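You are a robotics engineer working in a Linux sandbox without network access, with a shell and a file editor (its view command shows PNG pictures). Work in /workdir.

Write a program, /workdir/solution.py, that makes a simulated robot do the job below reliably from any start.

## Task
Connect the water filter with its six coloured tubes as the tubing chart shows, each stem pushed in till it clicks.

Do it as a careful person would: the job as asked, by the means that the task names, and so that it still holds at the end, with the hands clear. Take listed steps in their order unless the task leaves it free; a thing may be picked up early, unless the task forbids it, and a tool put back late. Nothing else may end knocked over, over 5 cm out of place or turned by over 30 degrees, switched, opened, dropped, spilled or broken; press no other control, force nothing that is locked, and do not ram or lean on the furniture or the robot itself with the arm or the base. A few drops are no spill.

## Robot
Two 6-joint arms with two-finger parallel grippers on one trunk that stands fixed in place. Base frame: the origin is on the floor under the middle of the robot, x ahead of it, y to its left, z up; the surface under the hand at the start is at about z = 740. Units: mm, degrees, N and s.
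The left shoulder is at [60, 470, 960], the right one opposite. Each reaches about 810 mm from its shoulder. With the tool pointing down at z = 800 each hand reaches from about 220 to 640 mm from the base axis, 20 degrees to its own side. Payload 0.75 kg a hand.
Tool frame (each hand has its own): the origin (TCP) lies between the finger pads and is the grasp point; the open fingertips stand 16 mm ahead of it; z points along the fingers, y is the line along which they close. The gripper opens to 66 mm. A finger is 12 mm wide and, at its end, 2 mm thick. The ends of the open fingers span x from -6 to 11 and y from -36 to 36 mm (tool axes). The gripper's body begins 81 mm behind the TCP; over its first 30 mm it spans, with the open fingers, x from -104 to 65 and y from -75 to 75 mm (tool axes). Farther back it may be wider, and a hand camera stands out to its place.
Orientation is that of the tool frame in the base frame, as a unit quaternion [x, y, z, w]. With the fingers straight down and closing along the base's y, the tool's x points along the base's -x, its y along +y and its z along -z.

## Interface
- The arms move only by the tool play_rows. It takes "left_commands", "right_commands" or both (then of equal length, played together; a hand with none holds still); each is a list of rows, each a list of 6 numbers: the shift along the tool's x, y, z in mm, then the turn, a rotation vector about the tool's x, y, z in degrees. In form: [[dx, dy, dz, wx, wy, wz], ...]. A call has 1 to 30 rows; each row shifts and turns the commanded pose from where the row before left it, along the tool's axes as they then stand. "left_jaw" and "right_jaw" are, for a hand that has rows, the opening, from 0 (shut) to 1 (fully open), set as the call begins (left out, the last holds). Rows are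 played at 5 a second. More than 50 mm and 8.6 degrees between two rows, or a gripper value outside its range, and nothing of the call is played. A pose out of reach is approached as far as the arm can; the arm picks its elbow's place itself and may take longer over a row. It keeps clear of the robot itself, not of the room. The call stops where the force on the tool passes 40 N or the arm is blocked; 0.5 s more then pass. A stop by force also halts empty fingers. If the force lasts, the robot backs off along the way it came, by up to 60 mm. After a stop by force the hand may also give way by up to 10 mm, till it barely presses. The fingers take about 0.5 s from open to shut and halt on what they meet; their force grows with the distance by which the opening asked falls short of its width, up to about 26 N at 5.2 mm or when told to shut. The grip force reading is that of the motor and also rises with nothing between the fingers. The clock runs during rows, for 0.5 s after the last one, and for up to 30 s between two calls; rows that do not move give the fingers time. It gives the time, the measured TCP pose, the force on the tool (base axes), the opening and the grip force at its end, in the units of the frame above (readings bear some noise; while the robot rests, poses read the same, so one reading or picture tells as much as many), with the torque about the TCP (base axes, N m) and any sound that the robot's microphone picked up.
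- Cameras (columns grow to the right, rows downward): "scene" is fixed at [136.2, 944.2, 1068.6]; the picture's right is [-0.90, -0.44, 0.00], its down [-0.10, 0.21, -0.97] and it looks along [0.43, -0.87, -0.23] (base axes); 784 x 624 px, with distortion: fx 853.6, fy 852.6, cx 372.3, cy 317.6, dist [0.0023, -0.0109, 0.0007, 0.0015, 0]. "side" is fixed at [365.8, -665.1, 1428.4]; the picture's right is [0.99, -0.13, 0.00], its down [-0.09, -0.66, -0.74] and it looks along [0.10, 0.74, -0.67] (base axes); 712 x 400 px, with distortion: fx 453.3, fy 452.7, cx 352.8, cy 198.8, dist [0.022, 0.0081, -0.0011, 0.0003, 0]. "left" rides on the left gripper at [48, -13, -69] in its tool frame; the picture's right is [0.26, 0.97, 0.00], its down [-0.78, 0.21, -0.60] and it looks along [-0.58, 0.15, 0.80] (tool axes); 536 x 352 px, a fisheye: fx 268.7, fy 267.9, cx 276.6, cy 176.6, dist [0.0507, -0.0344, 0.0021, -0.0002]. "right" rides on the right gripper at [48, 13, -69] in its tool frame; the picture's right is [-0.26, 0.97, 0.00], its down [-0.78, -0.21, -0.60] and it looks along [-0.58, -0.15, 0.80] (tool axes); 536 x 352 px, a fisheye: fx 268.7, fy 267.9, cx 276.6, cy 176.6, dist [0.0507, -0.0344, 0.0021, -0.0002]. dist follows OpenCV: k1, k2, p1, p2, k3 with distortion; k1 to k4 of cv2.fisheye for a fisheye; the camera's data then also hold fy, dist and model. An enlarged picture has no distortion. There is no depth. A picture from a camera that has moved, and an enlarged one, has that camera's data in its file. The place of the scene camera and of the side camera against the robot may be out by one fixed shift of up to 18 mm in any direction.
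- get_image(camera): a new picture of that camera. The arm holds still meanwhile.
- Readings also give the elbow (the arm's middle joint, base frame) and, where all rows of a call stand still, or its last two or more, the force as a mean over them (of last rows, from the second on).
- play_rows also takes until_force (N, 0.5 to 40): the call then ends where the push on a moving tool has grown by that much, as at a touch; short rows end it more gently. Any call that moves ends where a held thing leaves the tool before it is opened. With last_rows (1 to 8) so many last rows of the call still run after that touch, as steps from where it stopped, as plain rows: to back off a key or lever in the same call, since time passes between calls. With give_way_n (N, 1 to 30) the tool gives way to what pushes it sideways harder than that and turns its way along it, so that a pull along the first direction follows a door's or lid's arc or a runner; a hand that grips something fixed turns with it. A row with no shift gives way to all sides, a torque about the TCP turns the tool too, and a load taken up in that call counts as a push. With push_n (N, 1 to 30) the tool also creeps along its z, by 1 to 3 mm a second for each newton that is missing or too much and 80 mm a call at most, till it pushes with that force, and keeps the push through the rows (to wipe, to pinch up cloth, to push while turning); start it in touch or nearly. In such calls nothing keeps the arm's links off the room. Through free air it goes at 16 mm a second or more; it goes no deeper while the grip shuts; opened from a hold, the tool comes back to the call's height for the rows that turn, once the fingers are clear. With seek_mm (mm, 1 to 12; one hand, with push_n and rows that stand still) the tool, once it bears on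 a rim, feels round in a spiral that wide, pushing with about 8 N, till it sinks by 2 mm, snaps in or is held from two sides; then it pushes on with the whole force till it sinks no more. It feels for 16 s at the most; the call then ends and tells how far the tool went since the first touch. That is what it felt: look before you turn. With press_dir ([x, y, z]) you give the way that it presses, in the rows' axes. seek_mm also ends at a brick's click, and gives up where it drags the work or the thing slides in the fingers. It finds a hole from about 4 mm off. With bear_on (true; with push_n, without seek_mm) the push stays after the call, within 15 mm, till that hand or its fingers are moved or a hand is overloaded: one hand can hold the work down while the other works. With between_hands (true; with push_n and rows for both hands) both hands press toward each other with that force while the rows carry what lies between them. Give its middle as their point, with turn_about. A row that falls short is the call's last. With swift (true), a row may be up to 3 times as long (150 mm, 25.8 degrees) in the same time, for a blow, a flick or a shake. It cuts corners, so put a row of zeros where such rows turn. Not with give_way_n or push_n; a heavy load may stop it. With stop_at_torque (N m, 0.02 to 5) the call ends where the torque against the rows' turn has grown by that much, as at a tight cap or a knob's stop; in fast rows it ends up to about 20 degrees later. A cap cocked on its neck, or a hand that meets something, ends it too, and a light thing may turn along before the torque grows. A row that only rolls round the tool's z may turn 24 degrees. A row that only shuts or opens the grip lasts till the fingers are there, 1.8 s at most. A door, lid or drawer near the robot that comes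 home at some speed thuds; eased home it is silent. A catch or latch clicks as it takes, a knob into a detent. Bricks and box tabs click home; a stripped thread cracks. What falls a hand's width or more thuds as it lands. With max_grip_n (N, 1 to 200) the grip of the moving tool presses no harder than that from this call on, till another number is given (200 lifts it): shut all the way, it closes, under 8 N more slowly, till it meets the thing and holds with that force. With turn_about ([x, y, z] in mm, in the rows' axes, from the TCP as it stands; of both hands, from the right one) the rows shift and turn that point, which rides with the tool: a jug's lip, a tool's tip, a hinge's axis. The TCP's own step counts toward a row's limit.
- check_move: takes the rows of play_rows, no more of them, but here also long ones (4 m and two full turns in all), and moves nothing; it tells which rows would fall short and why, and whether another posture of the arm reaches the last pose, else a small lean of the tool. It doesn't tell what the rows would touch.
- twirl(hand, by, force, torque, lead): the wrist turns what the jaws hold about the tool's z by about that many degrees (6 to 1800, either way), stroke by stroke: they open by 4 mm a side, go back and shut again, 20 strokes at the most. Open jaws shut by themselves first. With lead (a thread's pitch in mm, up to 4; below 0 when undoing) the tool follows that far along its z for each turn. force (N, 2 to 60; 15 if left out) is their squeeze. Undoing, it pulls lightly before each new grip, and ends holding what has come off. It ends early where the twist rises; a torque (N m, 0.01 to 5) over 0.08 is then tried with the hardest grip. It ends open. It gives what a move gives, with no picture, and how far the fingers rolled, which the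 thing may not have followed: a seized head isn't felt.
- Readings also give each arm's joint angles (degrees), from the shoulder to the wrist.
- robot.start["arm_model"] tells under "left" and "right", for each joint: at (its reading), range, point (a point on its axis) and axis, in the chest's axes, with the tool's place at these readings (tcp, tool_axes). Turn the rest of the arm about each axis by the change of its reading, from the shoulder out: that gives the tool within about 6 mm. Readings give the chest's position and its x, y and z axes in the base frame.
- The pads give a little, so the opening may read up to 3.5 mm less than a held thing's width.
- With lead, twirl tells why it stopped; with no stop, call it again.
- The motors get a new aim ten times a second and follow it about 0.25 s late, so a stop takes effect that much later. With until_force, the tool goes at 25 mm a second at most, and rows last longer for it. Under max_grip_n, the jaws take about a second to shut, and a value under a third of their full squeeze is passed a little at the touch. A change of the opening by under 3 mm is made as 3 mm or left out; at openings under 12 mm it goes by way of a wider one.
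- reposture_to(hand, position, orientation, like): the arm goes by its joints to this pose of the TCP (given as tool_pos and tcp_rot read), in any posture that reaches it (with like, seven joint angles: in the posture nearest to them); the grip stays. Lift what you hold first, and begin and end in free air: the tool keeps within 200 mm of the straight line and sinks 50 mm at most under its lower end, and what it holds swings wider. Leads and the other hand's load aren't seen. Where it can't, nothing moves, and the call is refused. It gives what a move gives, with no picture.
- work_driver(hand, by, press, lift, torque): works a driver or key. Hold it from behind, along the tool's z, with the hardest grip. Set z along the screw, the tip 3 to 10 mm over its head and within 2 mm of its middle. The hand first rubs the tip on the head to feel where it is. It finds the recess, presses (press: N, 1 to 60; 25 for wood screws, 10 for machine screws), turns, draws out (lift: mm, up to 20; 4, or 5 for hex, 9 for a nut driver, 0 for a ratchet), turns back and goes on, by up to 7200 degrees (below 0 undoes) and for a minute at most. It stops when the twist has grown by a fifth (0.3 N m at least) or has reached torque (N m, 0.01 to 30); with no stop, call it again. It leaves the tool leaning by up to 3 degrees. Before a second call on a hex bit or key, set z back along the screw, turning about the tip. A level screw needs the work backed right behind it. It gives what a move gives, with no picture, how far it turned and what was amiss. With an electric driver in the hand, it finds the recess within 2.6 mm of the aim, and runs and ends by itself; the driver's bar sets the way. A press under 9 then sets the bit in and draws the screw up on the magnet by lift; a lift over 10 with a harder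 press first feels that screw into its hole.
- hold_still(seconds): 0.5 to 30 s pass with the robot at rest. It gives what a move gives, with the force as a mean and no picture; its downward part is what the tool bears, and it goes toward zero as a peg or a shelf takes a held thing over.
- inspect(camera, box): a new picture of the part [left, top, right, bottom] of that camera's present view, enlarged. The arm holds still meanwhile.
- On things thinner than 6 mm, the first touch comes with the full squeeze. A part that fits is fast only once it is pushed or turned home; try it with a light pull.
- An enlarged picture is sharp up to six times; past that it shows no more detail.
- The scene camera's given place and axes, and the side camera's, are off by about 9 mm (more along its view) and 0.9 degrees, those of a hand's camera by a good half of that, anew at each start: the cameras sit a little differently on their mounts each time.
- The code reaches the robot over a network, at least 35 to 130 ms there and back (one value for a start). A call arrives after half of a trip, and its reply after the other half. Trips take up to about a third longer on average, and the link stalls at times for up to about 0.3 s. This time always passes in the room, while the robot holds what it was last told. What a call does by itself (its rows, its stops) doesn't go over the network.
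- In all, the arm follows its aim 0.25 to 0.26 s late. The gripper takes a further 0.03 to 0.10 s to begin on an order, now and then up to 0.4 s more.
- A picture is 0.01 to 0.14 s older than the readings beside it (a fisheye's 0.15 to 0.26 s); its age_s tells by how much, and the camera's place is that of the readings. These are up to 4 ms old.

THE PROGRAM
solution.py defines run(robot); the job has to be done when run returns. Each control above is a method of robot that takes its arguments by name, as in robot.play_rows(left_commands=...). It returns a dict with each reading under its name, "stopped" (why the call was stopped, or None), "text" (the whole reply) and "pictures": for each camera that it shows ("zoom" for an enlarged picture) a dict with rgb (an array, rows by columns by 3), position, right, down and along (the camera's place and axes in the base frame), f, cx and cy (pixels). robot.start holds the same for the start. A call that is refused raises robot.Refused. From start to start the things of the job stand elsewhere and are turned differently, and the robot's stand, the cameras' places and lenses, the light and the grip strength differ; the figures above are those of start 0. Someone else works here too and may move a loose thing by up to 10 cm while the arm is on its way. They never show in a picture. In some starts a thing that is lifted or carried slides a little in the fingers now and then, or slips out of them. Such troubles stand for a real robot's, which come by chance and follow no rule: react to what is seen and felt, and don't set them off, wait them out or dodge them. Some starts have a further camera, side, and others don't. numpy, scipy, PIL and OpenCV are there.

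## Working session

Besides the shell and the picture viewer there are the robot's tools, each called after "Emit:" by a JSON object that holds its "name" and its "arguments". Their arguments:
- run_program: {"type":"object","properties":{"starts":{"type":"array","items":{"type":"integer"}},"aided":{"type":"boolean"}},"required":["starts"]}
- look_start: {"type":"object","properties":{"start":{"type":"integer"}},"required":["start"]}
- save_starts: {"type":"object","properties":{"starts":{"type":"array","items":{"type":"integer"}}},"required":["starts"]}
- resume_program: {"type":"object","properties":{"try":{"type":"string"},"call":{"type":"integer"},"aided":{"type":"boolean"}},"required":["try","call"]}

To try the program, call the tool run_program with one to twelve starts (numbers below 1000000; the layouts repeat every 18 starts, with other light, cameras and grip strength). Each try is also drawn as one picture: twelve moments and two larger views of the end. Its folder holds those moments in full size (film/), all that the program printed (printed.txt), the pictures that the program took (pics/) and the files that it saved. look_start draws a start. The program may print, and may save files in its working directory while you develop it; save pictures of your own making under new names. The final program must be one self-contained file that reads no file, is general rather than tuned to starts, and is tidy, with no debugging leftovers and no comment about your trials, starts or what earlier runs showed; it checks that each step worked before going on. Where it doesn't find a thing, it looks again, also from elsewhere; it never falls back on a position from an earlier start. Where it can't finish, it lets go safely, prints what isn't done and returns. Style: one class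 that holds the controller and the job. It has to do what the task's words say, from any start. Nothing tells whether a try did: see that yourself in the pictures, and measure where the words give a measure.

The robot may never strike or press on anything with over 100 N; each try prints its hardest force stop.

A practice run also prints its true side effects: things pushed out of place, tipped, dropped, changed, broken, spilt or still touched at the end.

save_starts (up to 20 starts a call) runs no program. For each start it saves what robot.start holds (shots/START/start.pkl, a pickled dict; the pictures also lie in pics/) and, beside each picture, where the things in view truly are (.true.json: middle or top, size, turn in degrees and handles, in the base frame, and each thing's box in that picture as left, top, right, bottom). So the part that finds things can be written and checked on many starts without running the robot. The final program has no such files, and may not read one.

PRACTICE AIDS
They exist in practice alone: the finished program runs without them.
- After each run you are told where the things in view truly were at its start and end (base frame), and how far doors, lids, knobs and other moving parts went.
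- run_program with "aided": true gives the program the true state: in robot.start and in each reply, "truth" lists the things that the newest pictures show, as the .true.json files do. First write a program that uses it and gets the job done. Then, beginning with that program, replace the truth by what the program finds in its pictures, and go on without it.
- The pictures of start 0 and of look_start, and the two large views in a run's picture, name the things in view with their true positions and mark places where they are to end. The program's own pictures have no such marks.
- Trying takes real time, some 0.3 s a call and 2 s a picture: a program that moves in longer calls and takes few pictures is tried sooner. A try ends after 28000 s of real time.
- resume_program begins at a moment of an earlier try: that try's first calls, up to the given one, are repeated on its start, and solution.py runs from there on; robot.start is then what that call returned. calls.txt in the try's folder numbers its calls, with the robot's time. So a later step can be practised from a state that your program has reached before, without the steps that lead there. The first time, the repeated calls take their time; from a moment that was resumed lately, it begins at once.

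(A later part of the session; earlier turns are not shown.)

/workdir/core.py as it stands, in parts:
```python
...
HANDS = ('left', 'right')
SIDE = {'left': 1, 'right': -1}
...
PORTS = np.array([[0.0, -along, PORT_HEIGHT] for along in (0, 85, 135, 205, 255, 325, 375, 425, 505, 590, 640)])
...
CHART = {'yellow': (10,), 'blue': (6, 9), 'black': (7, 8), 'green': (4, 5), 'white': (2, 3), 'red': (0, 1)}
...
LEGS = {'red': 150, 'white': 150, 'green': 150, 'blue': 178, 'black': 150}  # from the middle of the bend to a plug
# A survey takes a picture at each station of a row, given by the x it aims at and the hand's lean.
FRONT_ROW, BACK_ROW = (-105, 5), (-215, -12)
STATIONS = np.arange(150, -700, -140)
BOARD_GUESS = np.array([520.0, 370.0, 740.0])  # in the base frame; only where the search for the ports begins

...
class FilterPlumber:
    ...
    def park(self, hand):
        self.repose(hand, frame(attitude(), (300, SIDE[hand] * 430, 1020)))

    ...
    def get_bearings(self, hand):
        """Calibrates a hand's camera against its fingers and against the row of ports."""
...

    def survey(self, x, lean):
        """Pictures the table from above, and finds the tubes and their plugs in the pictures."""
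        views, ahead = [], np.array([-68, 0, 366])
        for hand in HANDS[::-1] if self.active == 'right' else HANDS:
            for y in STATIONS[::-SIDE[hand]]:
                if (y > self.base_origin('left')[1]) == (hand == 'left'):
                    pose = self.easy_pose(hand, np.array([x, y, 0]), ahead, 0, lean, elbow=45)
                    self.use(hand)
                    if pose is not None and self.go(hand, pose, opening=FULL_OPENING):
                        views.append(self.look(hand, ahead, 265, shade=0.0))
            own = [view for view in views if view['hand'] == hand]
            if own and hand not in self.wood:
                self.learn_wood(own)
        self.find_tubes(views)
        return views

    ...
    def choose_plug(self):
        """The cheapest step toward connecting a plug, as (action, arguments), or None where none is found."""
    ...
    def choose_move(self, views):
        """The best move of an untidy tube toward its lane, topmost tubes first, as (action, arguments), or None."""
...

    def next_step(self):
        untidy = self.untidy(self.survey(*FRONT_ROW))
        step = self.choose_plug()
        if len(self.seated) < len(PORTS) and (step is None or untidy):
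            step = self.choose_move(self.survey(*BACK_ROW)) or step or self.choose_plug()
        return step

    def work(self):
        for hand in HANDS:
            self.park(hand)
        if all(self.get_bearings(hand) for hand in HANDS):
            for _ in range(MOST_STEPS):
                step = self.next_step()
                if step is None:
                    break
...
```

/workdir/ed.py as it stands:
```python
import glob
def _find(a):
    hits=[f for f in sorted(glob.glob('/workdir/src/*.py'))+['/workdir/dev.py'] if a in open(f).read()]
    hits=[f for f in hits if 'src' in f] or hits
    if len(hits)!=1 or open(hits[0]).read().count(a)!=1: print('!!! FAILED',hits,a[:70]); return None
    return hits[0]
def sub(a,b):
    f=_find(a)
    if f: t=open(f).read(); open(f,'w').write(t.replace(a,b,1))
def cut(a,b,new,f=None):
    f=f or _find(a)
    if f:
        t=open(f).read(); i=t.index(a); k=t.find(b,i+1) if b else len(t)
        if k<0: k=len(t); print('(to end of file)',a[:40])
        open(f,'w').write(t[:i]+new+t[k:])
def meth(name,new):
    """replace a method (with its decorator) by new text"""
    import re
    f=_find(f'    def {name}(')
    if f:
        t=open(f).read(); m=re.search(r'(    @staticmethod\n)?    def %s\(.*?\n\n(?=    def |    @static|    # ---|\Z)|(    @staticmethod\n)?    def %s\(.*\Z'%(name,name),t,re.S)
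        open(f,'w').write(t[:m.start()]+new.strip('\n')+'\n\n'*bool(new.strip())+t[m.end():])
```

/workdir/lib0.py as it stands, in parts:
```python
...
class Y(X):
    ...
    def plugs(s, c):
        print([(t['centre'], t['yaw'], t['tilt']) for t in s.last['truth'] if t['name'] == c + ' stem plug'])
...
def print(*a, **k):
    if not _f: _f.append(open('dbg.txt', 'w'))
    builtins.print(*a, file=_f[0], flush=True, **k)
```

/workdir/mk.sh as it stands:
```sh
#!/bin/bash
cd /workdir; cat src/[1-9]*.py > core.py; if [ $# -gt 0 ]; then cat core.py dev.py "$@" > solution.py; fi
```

View /workdir/v/m.png

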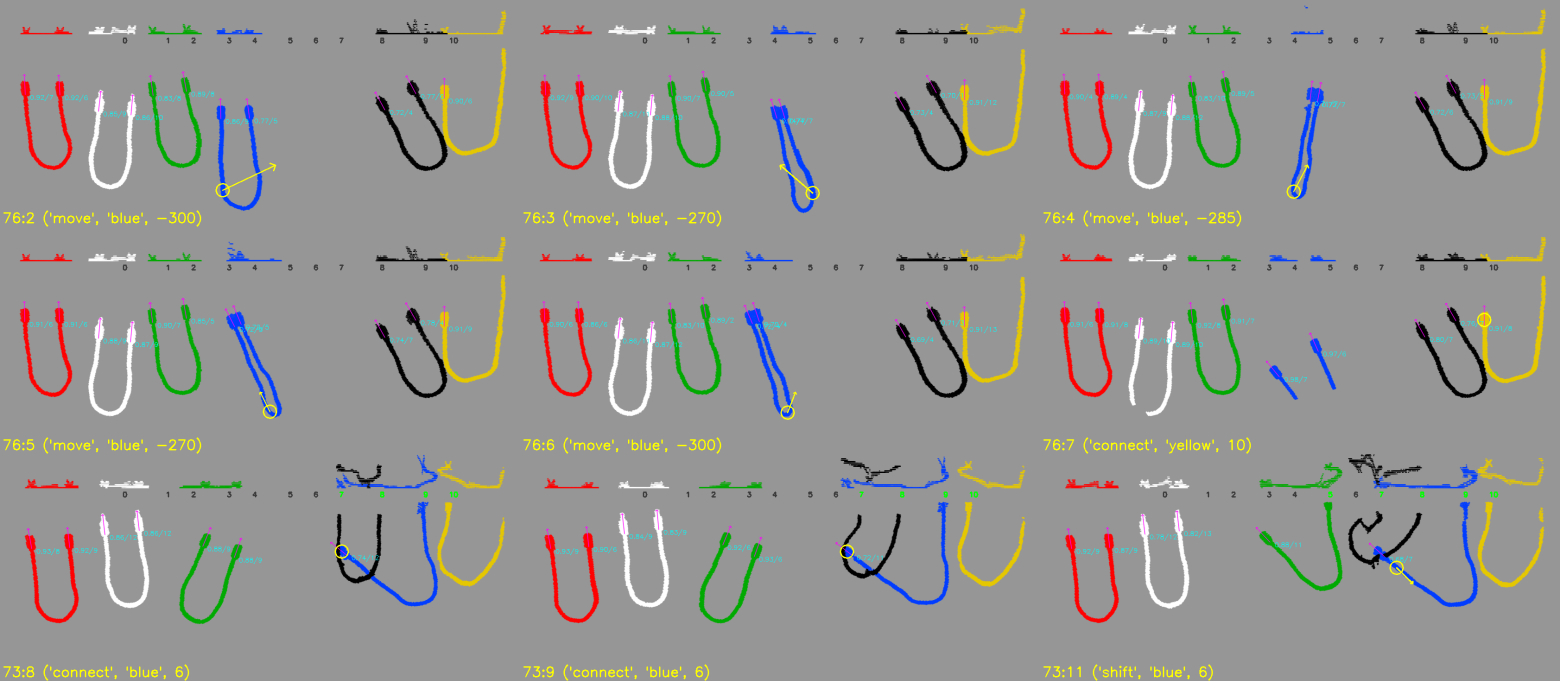

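```bash
cd /workdir && cat > e_.py <<'E'
from ed import *
sub("""# A survey takes a picture at each station of a row, given by the x it aims at and the hand's lean.
FRONT_ROW, BACK_ROW = (-105, 5), (-215, -12)
STATIONS = np.arange(150, -700, -140)
""","""# A survey takes a row of pictures, given by the x it aims at, the hand's lean and the y of its first picture.
FRONT_ROW, BACK_ROW, SPARE_ROW = (-105, 5, 150), (-215, -12, 150), (-130, 0, 220)
""")
sub("""    def survey(self, x, lean):""","""    def survey(self, x, lean, first):""")
sub("""            for y in STATIONS[::-SIDE[hand]]:""","""            for y in range(first, -770, -140)[::-SIDE[hand]]:""")
meth('next_step','''    def next_step(self):
        """Looks at the table, from farther rows too where need be, and decides what to do; None if nothing."""
        untidy = self.untidy(self.survey(*FRONT_ROW))
        step = self.choose_plug()
        if len(self.seated) == len(PORTS):
            return None
        if step is None or untidy:
            step = self.choose_move(self.survey(*BACK_ROW)) or step or self.choose_plug()
        if step is None:
            self.failures.clear()
            self.survey(*SPARE_ROW)
            step = self.choose_plug()
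        return step
''')
E
python3 e_.py; python3 -c "print(list(range(150,-770,-140)),list(range(220,-770,-140)))"; cat > e13.py <<'E'
class Exp(Dev):
    def work(s):
        for hand in HANDS: s.park(hand)
        assert all(s.get_bearings(hand) for hand in HANDS)
        for row in (FRONT_ROW, SPARE_ROW):
            s.surveys = []; v = s.survey(*row); st = s.choose_plug()
            builtins.print(row, len(v), {c: [round(float(b), 2) for b, p in s.plugs[c][:3]] for c in CHART}, st and st[0].__name__)
        s.park(s.active)
E
./mk.sh e13.py
```

```text
[150, 10, -130, -270, -410, -550, -690] [220, 80, -60, -200, -340, -480, -620, -760]
```

Emit:
{"name": "run_program", "arguments": {"starts": [64,66,69], "aided": true}}

```text
start 64: the program ran to its end; ended at 100 s after 76 calls; force stops 0; side effects: none; picture: runs/038_start64/film.png
truly, at the start (base frame, mm): red tube middle [262.0, 223.0, 744.0]; red stem plug middle [361.0, 255.0, 747.0], turned -91.0 degrees; red stem plug middle [359.0, 187.0, 747.0], turned -91.0 degrees; white tube middle [307.0, 391.0, 744.0]; white stem plug middle [404.0, 427.0, 747.0], turned -89.0 degrees; white stem plug middle [406.0, 359.0, 747.0], turned -89.0 degrees; green tube middle [252.0, -12.0, 744.0]; green stem plug middle [338.0, 46.0, 747.0], turned -75.0 degrees; green stem plug middle [355.0, -19.0, 747.0], turned -75.0 degrees; blue tube middle [307.0, 33.0, 745.0]; blue stem plug middle [422.0, 65.0, 747.0], turned -91.0 degrees; blue stem plug middle [419.0, -3.0, 747.0], turned -90.0 degrees; black tube middle [322.0, -202.0, 744.0]; black stem plug middle [403.0, -137.0, 747.0], turned -70.0 degrees; black stem plug middle [426.0, -201.0, 747.0], turned -70.0 degrees; yellow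 tube middle [320.0, -354.0, 752.0]
truly, at the end (base frame, mm): red tube middle [262.0, 223.0, 744.0]; red stem plug middle [361.0, 255.0, 747.0], turned -91.0 degrees; red stem plug middle [359.0, 187.0, 747.0], turned -91.0 degrees; white tube middle [307.0, 391.0, 744.0]; white stem plug middle [404.0, 427.0, 747.0], turned -89.0 degrees; white stem plug middle [406.0, 359.0, 747.0], turned -89.0 degrees; green tube middle [252.0, -12.0, 744.0]; green stem plug middle [338.0, 46.0, 747.0], turned -75.0 degrees; green stem plug middle [355.0, -19.0, 747.0], turned -75.0 degrees; blue tube middle [307.0, 33.0, 745.0]; blue stem plug middle [422.0, 65.0, 747.0], turned -91.0 degrees; blue stem plug middle [419.0, -3.0, 747.0], turned -90.0 degrees; black tube middle [322.0, -202.0, 744.0]; black stem plug middle [403.0, -137.0, 747.0], turned -70.0 degrees; black stem plug middle [426.0, -201.0, 747.0], turned -70.0 degrees; yellow tube middle [320.0, -354.0, 752.0]
(-105, 5, 150) 7 {'yellow': [0.83], 'blue': [0.8, 0.71], 'black': [0.63, 0.6], 'green': [0.8, 0.75], 'white': [0.79, 0.79], 'red': [0.9, 0.89]} connect
(-130, 0, 220) 8 {'yellow': [0.87], 'blue': [0.8, 0.65], 'black': [0.59, 0.58], 'green': [0.81, 0.8], 'white': [0.8, 0.78], 'red': [0.86, 0.83]} connect
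seated 0 steps 0

start 66: the program ran to its end; ended at 104 s after 76 calls; force stops 0; side effects: none; picture: runs/038_start66/film.png
truly, at the start (base frame, mm): red tube middle [318.0, 402.0, 744.0]; red stem plug middle [421.0, 389.0, 747.0], turned -116.0 degrees; red stem plug middle [391.0, 328.0, 747.0], turned -116.0 degrees; white tube middle [390.0, 433.0, 748.0]; white stem plug middle [461.0, 499.0, 747.0], turned -57.0 degrees; white stem plug middle [498.0, 442.0, 747.0], turned -57.0 degrees; green tube middle [416.0, 75.0, 744.0]; green stem plug middle [512.0, 114.0, 747.0], turned -87.0 degrees; green stem plug middle [515.0, 47.0, 747.0], turned -87.0 degrees; blue tube middle [364.0, 257.0, 744.0]; blue stem plug middle [480.0, 283.0, 747.0], turned -94.0 degrees; blue stem plug middle [475.0, 215.0, 747.0], turned -94.0 degrees; black tube middle [372.0, -79.0, 744.0]; black stem plug middle [464.0, -30.0, 747.0], turned -81.0 degrees; black stem plug middle [474.0, -97.0, 747.0], turned -81.0 degrees; yellow tube middle [432.0, -227.0, 752.0]
truly, at the end (base frame, mm): red tube middle [318.0, 402.0, 744.0]; red stem plug middle [421.0, 389.0, 747.0], turned -116.0 degrees; red stem plug middle [391.0, 328.0, 747.0], turned -116.0 degrees; white tube middle [390.0, 433.0, 748.0]; white stem plug middle [461.0, 499.0, 747.0], turned -57.0 degrees; white stem plug middle [498.0, 442.0, 747.0], turned -57.0 degrees; green tube middle [416.0, 75.0, 744.0]; green stem plug middle [512.0, 114.0, 747.0], turned -87.0 degrees; green stem plug middle [515.0, 47.0, 747.0], turned -87.0 degrees; blue tube middle [364.0, 257.0, 744.0]; blue stem plug middle [480.0, 283.0, 747.0], turned -94.0 degrees; blue stem plug middle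 [475.0, 215.0, 747.0], turned -94.0 degrees; black tube middle [372.0, -79.0, 744.0]; black stem plug middle [464.0, -30.0, 747.0], turned -81.0 degrees; black stem plug middle [474.0, -97.0, 747.0], turned -81.0 degrees; yellow tube middle [432.0, -227.0, 752.0]
(-105, 5, 150) 7 {'yellow': [0.88], 'blue': [0.94, 0.93], 'black': [0.8, 0.79], 'green': [0.92, 0.91], 'white': [0.86, 0.86], 'red': [0.95, 0.92]} connect
(-130, 0, 220) 8 {'yellow': [0.88], 'blue': [0.93, 0.92], 'black': [0.83, 0.81], 'green': [0.91, 0.91], 'white': [0.85, 0.84], 'red': [0.93, 0.91]} connect
seated 0 steps 0

start 69: the program ran to its end; ended at 97 s after 76 calls; force stops 0; side effects: none; picture: runs/038_start69/film.png
truly, at the start (base frame, mm): red tube middle [424.0, 106.0, 744.0]; red stem plug middle [497.0, 174.0, 747.0], turned -60.0 degrees; red stem plug middle [531.0, 115.0, 747.0], turned -60.0 degrees; white tube middle [411.0, 264.0, 744.0]; white stem plug middle [477.0, 344.0, 747.0], turned -59.0 degrees; white stem plug middle [512.0, 286.0, 747.0], turned -59.0 degrees; green tube middle [328.0, -81.0, 744.0]; green stem plug middle [429.0, -79.0, 747.0], turned -109.0 degrees; green stem plug middle [413.0, -143.0, 747.0], turned -108.0 degrees; blue tube middle [286.0, 27.0, 746.0]; blue stem plug middle [392.0, 57.0, 750.0], turned 117.0 degrees; blue stem plug middle [394.0, 30.0, 751.0], turned 81.0 degrees; black tube middle [417.0, -296.0, 744.0]; black stem plug middle [495.0, -227.0, 747.0], turned -68.0 degrees; black stem plug middle [520.0, -290.0, 747.0], turned -68.0 degrees; yellow tube middle [430.0, -444.0, 752.0]
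truly, at the end (base frame, mm): red tube middle [424.0, 106.0, 744.0]; red stem plug middle [497.0, 174.0, 747.0], turned -60.0 degrees; red stem plug middle [531.0, 115.0, 747.0], turned -60.0 degrees; white tube middle [411.0, 264.0, 744.0]; white stem plug middle [477.0, 344.0, 747.0], turned -59.0 degrees; white stem plug middle [512.0, 286.0, 747.0], turned -59.0 degrees; green tube middle [328.0, -81.0, 744.0]; green stem plug middle [429.0, -79.0, 747.0], turned -109.0 degrees; green stem plug middle [413.0, -143.0, 747.0], turned -108.0 degrees; blue tube middle [286.0, 27.0, 746.0]; blue stem plug middle [392.0, 57.0, 750.0], turned 117.0 degrees; blue stem plug middle [394.0, 30.0, 751.0], turned 81.0 degrees; black tube middle [417.0, -296.0, 744.0]; black stem plug middle [495.0, -227.0, 747.0], turned -68.0 degrees; black stem plug middle [520.0, -290.0, 747.0], turned -68.0 degrees; yellow tube middle [430.0, -444.0, 752.0]
(-105, 5, 150) 7 {'yellow': [0.87], 'blue': [0.87, 0.79], 'black': [0.8, 0.78], 'green': [0.89, 0.88], 'white': [0.87, 0.86], 'red': [0.89, 0.81]} connect
(-130, 0, 220) 8 {'yellow': [0.88], 'blue': [0.91, 0.88], 'black': [0.79, 0.77], 'green': [0.91, 0.9], 'white': [0.86, 0.85], 'red': [0.89, 0.75]} connect
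seated 0 steps 0
```

```bash
cd /workdir && ./mk.sh && cp core.py solution.py && python3 -c "import ast;ast.parse(open('solution.py').read())" && wc -l solution.py && awk 'length>120' solution.py | wc -l && grep -n "open(\|imwrite\|truth\|trace\|dbg\|pickle" solution.py; sed -n 1,140p solution.py
```

```text
1362 solution.py
0
531:    def trace_tube(self, views, colour):
769:            self.tubes[colour] = self.trace_tube(views, colour)
"""Connects the water filter's six tubes to their ports, guided by the two hand cameras.

Each hand first calibrates its camera against its own fingers and the row of ports. Then, step by step, the robot
pictures the table and either sorts a tangled tube into its lane, shifts a plug that can't be grasped, or takes a
plug to its port and pushes it in till it clicks. The next pictures show how that went and decide the next step.
"""
from collections import Counter, namedtuple
from itertools import product

import cv2
import numpy as np
from scipy.optimize import least_squares
from scipy.sparse.csgraph import connected_components
from scipy.spatial import cKDTree
from scipy.spatial.transform import Rotation

HANDS = ('left', 'right')
SIDE = {'left': 1, 'right': -1}
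JOINTS = [0, 1, 3, 4, 5, 6]
FULL_OPENING = 66.0
ARM_LENGTH = 606.0
STAND = 1129.0  # the least sum of x and z at which the gripper's body clears the edge of the robot's stand
CARRY_HEIGHT = 85.0
MOST_STEPS = 60

# Degrees by which a joint rests off its command after turning up or down, and their growth per mm of reach.
LAGS = np.array([[-0.17, -0.4, -0.05, -0.1, -0.1, -0.1], [0.17, 0.28, 0.68, 0.2, 0.15, 0.2]])
LAG_GROWTH = np.array([[0, 0.00135, 0, 0, 0, 0], [0, 0.0046, 0, 0, 0, 0]])
SAG = np.array([0, 0.0025, 0.0003, 0, 0, 0])  # degrees per mm of reach
STIFFNESS = np.array([2500, 2900, 3700, 1300, 2300, 300])  # N mm per degree

# The grip's axes are the tool's with x forward and z up toward the wrist.
FLIP = np.diag([-1.0, 1.0, -1.0, 1.0])

# The board frame: origin on the table under the supply port, x into the ports, y to the left, z up.
PORT_HEIGHT = 45.0
PORT_NAMES = ('supply out', 'sediment in', 'sediment out', 'carbon in', 'carbon out', 'membrane in',
              'membrane pure', 'membrane waste', 'drain in', 'faucet in', 'faucet tank')
PORTS = np.array([[0.0, -along, PORT_HEIGHT] for along in (0, 85, 135, 205, 255, 325, 375, 425, 505, 590, 640)])
TANK = np.array([0.0, -745.0, PORT_HEIGHT])
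TABLE = np.array([[-345.0, -850, 0], [-8, 232, 0]])  # the part in front of the board
RING_EDGES = ((8.5, 1.0), (5.5, -1.0), (4.0, 0.5))  # radii in a port's face, and how much brighter it gets outward

# The tubing chart, by the ports' places in the row. The yellow tube comes fixed to the tank.
CHART = {'yellow': (10,), 'blue': (6, 9), 'black': (7, 8), 'green': (4, 5), 'white': (2, 3), 'red': (0, 1)}
# Ports are served from right to left, but the black tube comes before the blue one, whose loop surrounds it,
# and begins with the port that is harder to reach.
ORDER = (10, 7, 8, 9, 6, 5, 4, 3, 2, 1, 0)
# Loose tubes wait side by side in that order, so that none is dragged over another or ends up under a loop.
LANES = {'red': 135, 'white': 0, 'green': -150, 'blue': -305, 'black': -470}
WAITING_X = -80.0
LEGS = {'red': 150, 'white': 150, 'green': 150, 'blue': 178, 'black': 150}  # from the middle of the bend to a plug
# A survey takes a row of pictures, given by the x it aims at, the hand's lean and the y of its first picture.
FRONT_ROW, BACK_ROW, SPARE_ROW = (-105, 5, 150), (-215, -12, 150), (-130, 0, 220)
BOARD_GUESS = np.array([520.0, 370.0, 740.0])  # in the base frame; only where the search for the ports begins

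# A plug is given by the middle of its body and its yaw and pitch; lengths run from there toward the stem's tip.
BODY_RADIUS, BODY_END, STEM_RADIUS, STEM_END = 7.5, 12.0, 3.12, 28.0
GRIP_POINT = np.array([0.0, 0.0, 11.0])
FINGER_ROOM = 34.5  # from the stem's tip back to the fingers' middle at the blocks' top, for the stem to go home

# Offsets of the aim, sideways and upward, for successive approaches to a port, and the forces that follow.
AIMS = ((0, 0.4), (0, 0.6), (0, 1.2), (0, -0.3), (0.8, 0.6), (-0.8, 0.6), (0, 2.0), (0, -1.1))
PUSHES = (1, 2, 3, 5, 7, 9, 12, 17, 22, 27)

# How far each part of a hand's calibration may be out: board shift and turn, joints, tool shift and turn.
CALIBRATION_SPREAD = np.r_[150, 200, 5, np.radians([0.3, 0.3, 4]), np.radians([1, 1, 2, 2]),
                           2, 2, 2, np.radians([0.8, 0.8, 4])]

# Lean and roll are the hand's angles about the thing held; shift is how far ahead of its middle it is gripped.
# With an entry, the fingers come down that much farther ahead and slide back, pushing aside what hangs over it.
Grip = namedtuple('Grip', 'cost hand lean roll shift opening entry', defaults=[0])


def turn(vector):
    return cv2.Rodrigues(np.asarray(vector, float))[0]


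def turn_vector(matrix):
    return Rotation.from_matrix(matrix[:3, :3]).as_rotvec()


def frame(rotation=np.eye(3), position=(0, 0, 0)):
    pose = np.eye(4)
    pose[:3, :3], pose[:3, 3] = rotation, position
    return pose


def moved(pose, shift):
    return frame(position=shift) @ pose


def carry(pose, points):
    return np.asarray(points) @ pose[:3, :3].T + pose[:3, 3]


def unit(vectors):
    return vectors / np.maximum(np.linalg.norm(vectors, axis=-1, keepdims=True), 1e-9)


def attitude(yaw=0.0, lean=0.0, roll=0.0):
    """Fingers down, leant forward, rolled about the forward line, then turned about the vertical."""
    return Rotation.from_euler('ZXY', [yaw, roll, -lean], degrees=True).as_matrix() @ FLIP[:3, :3]


def ramp(values, low, high):
    return np.clip((values - low) / (high - low), 0, 1)


def heading(yaw, pitch):
    return np.stack([np.cos(yaw) * np.cos(pitch), np.sin(yaw) * np.cos(pitch), np.sin(pitch)], -1)


def project(view, points):
    """Pixels of points given in the camera's axes."""
    return points[..., :2] / np.maximum(points[..., 2:], 1.0) * view['f'] + [view['cx'] - 0.5, view['cy'] - 0.5]


def sample(image, pixels, outside=0.0):
    flat = pixels.reshape(-1, pixels.shape[-2], 2).astype(np.float32)
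    values = cv2.remap(image, flat, None, cv2.INTER_LINEAR, borderValue=(outside,) * 4)
    return values.reshape(pixels.shape[:-1] + image.shape[2:])


def blur(image, width):
    return cv2.GaussianBlur(image, (0, 0), width)


def yaw_of(vector):
    return np.arctan2(vector[1], vector[0])


def evolve(score, start, spread, scales, size=200, rounds=8):
    """The best parameters near start, by differential evolution on ever finer scales."""
    random = np.random.default_rng(0)
    flock = start + spread * random.normal(size=(5 * size, len(spread)))
    flock[0] = start
    for scale in scales:
        values = score(flock, scale)
        for _ in range(rounds):
```

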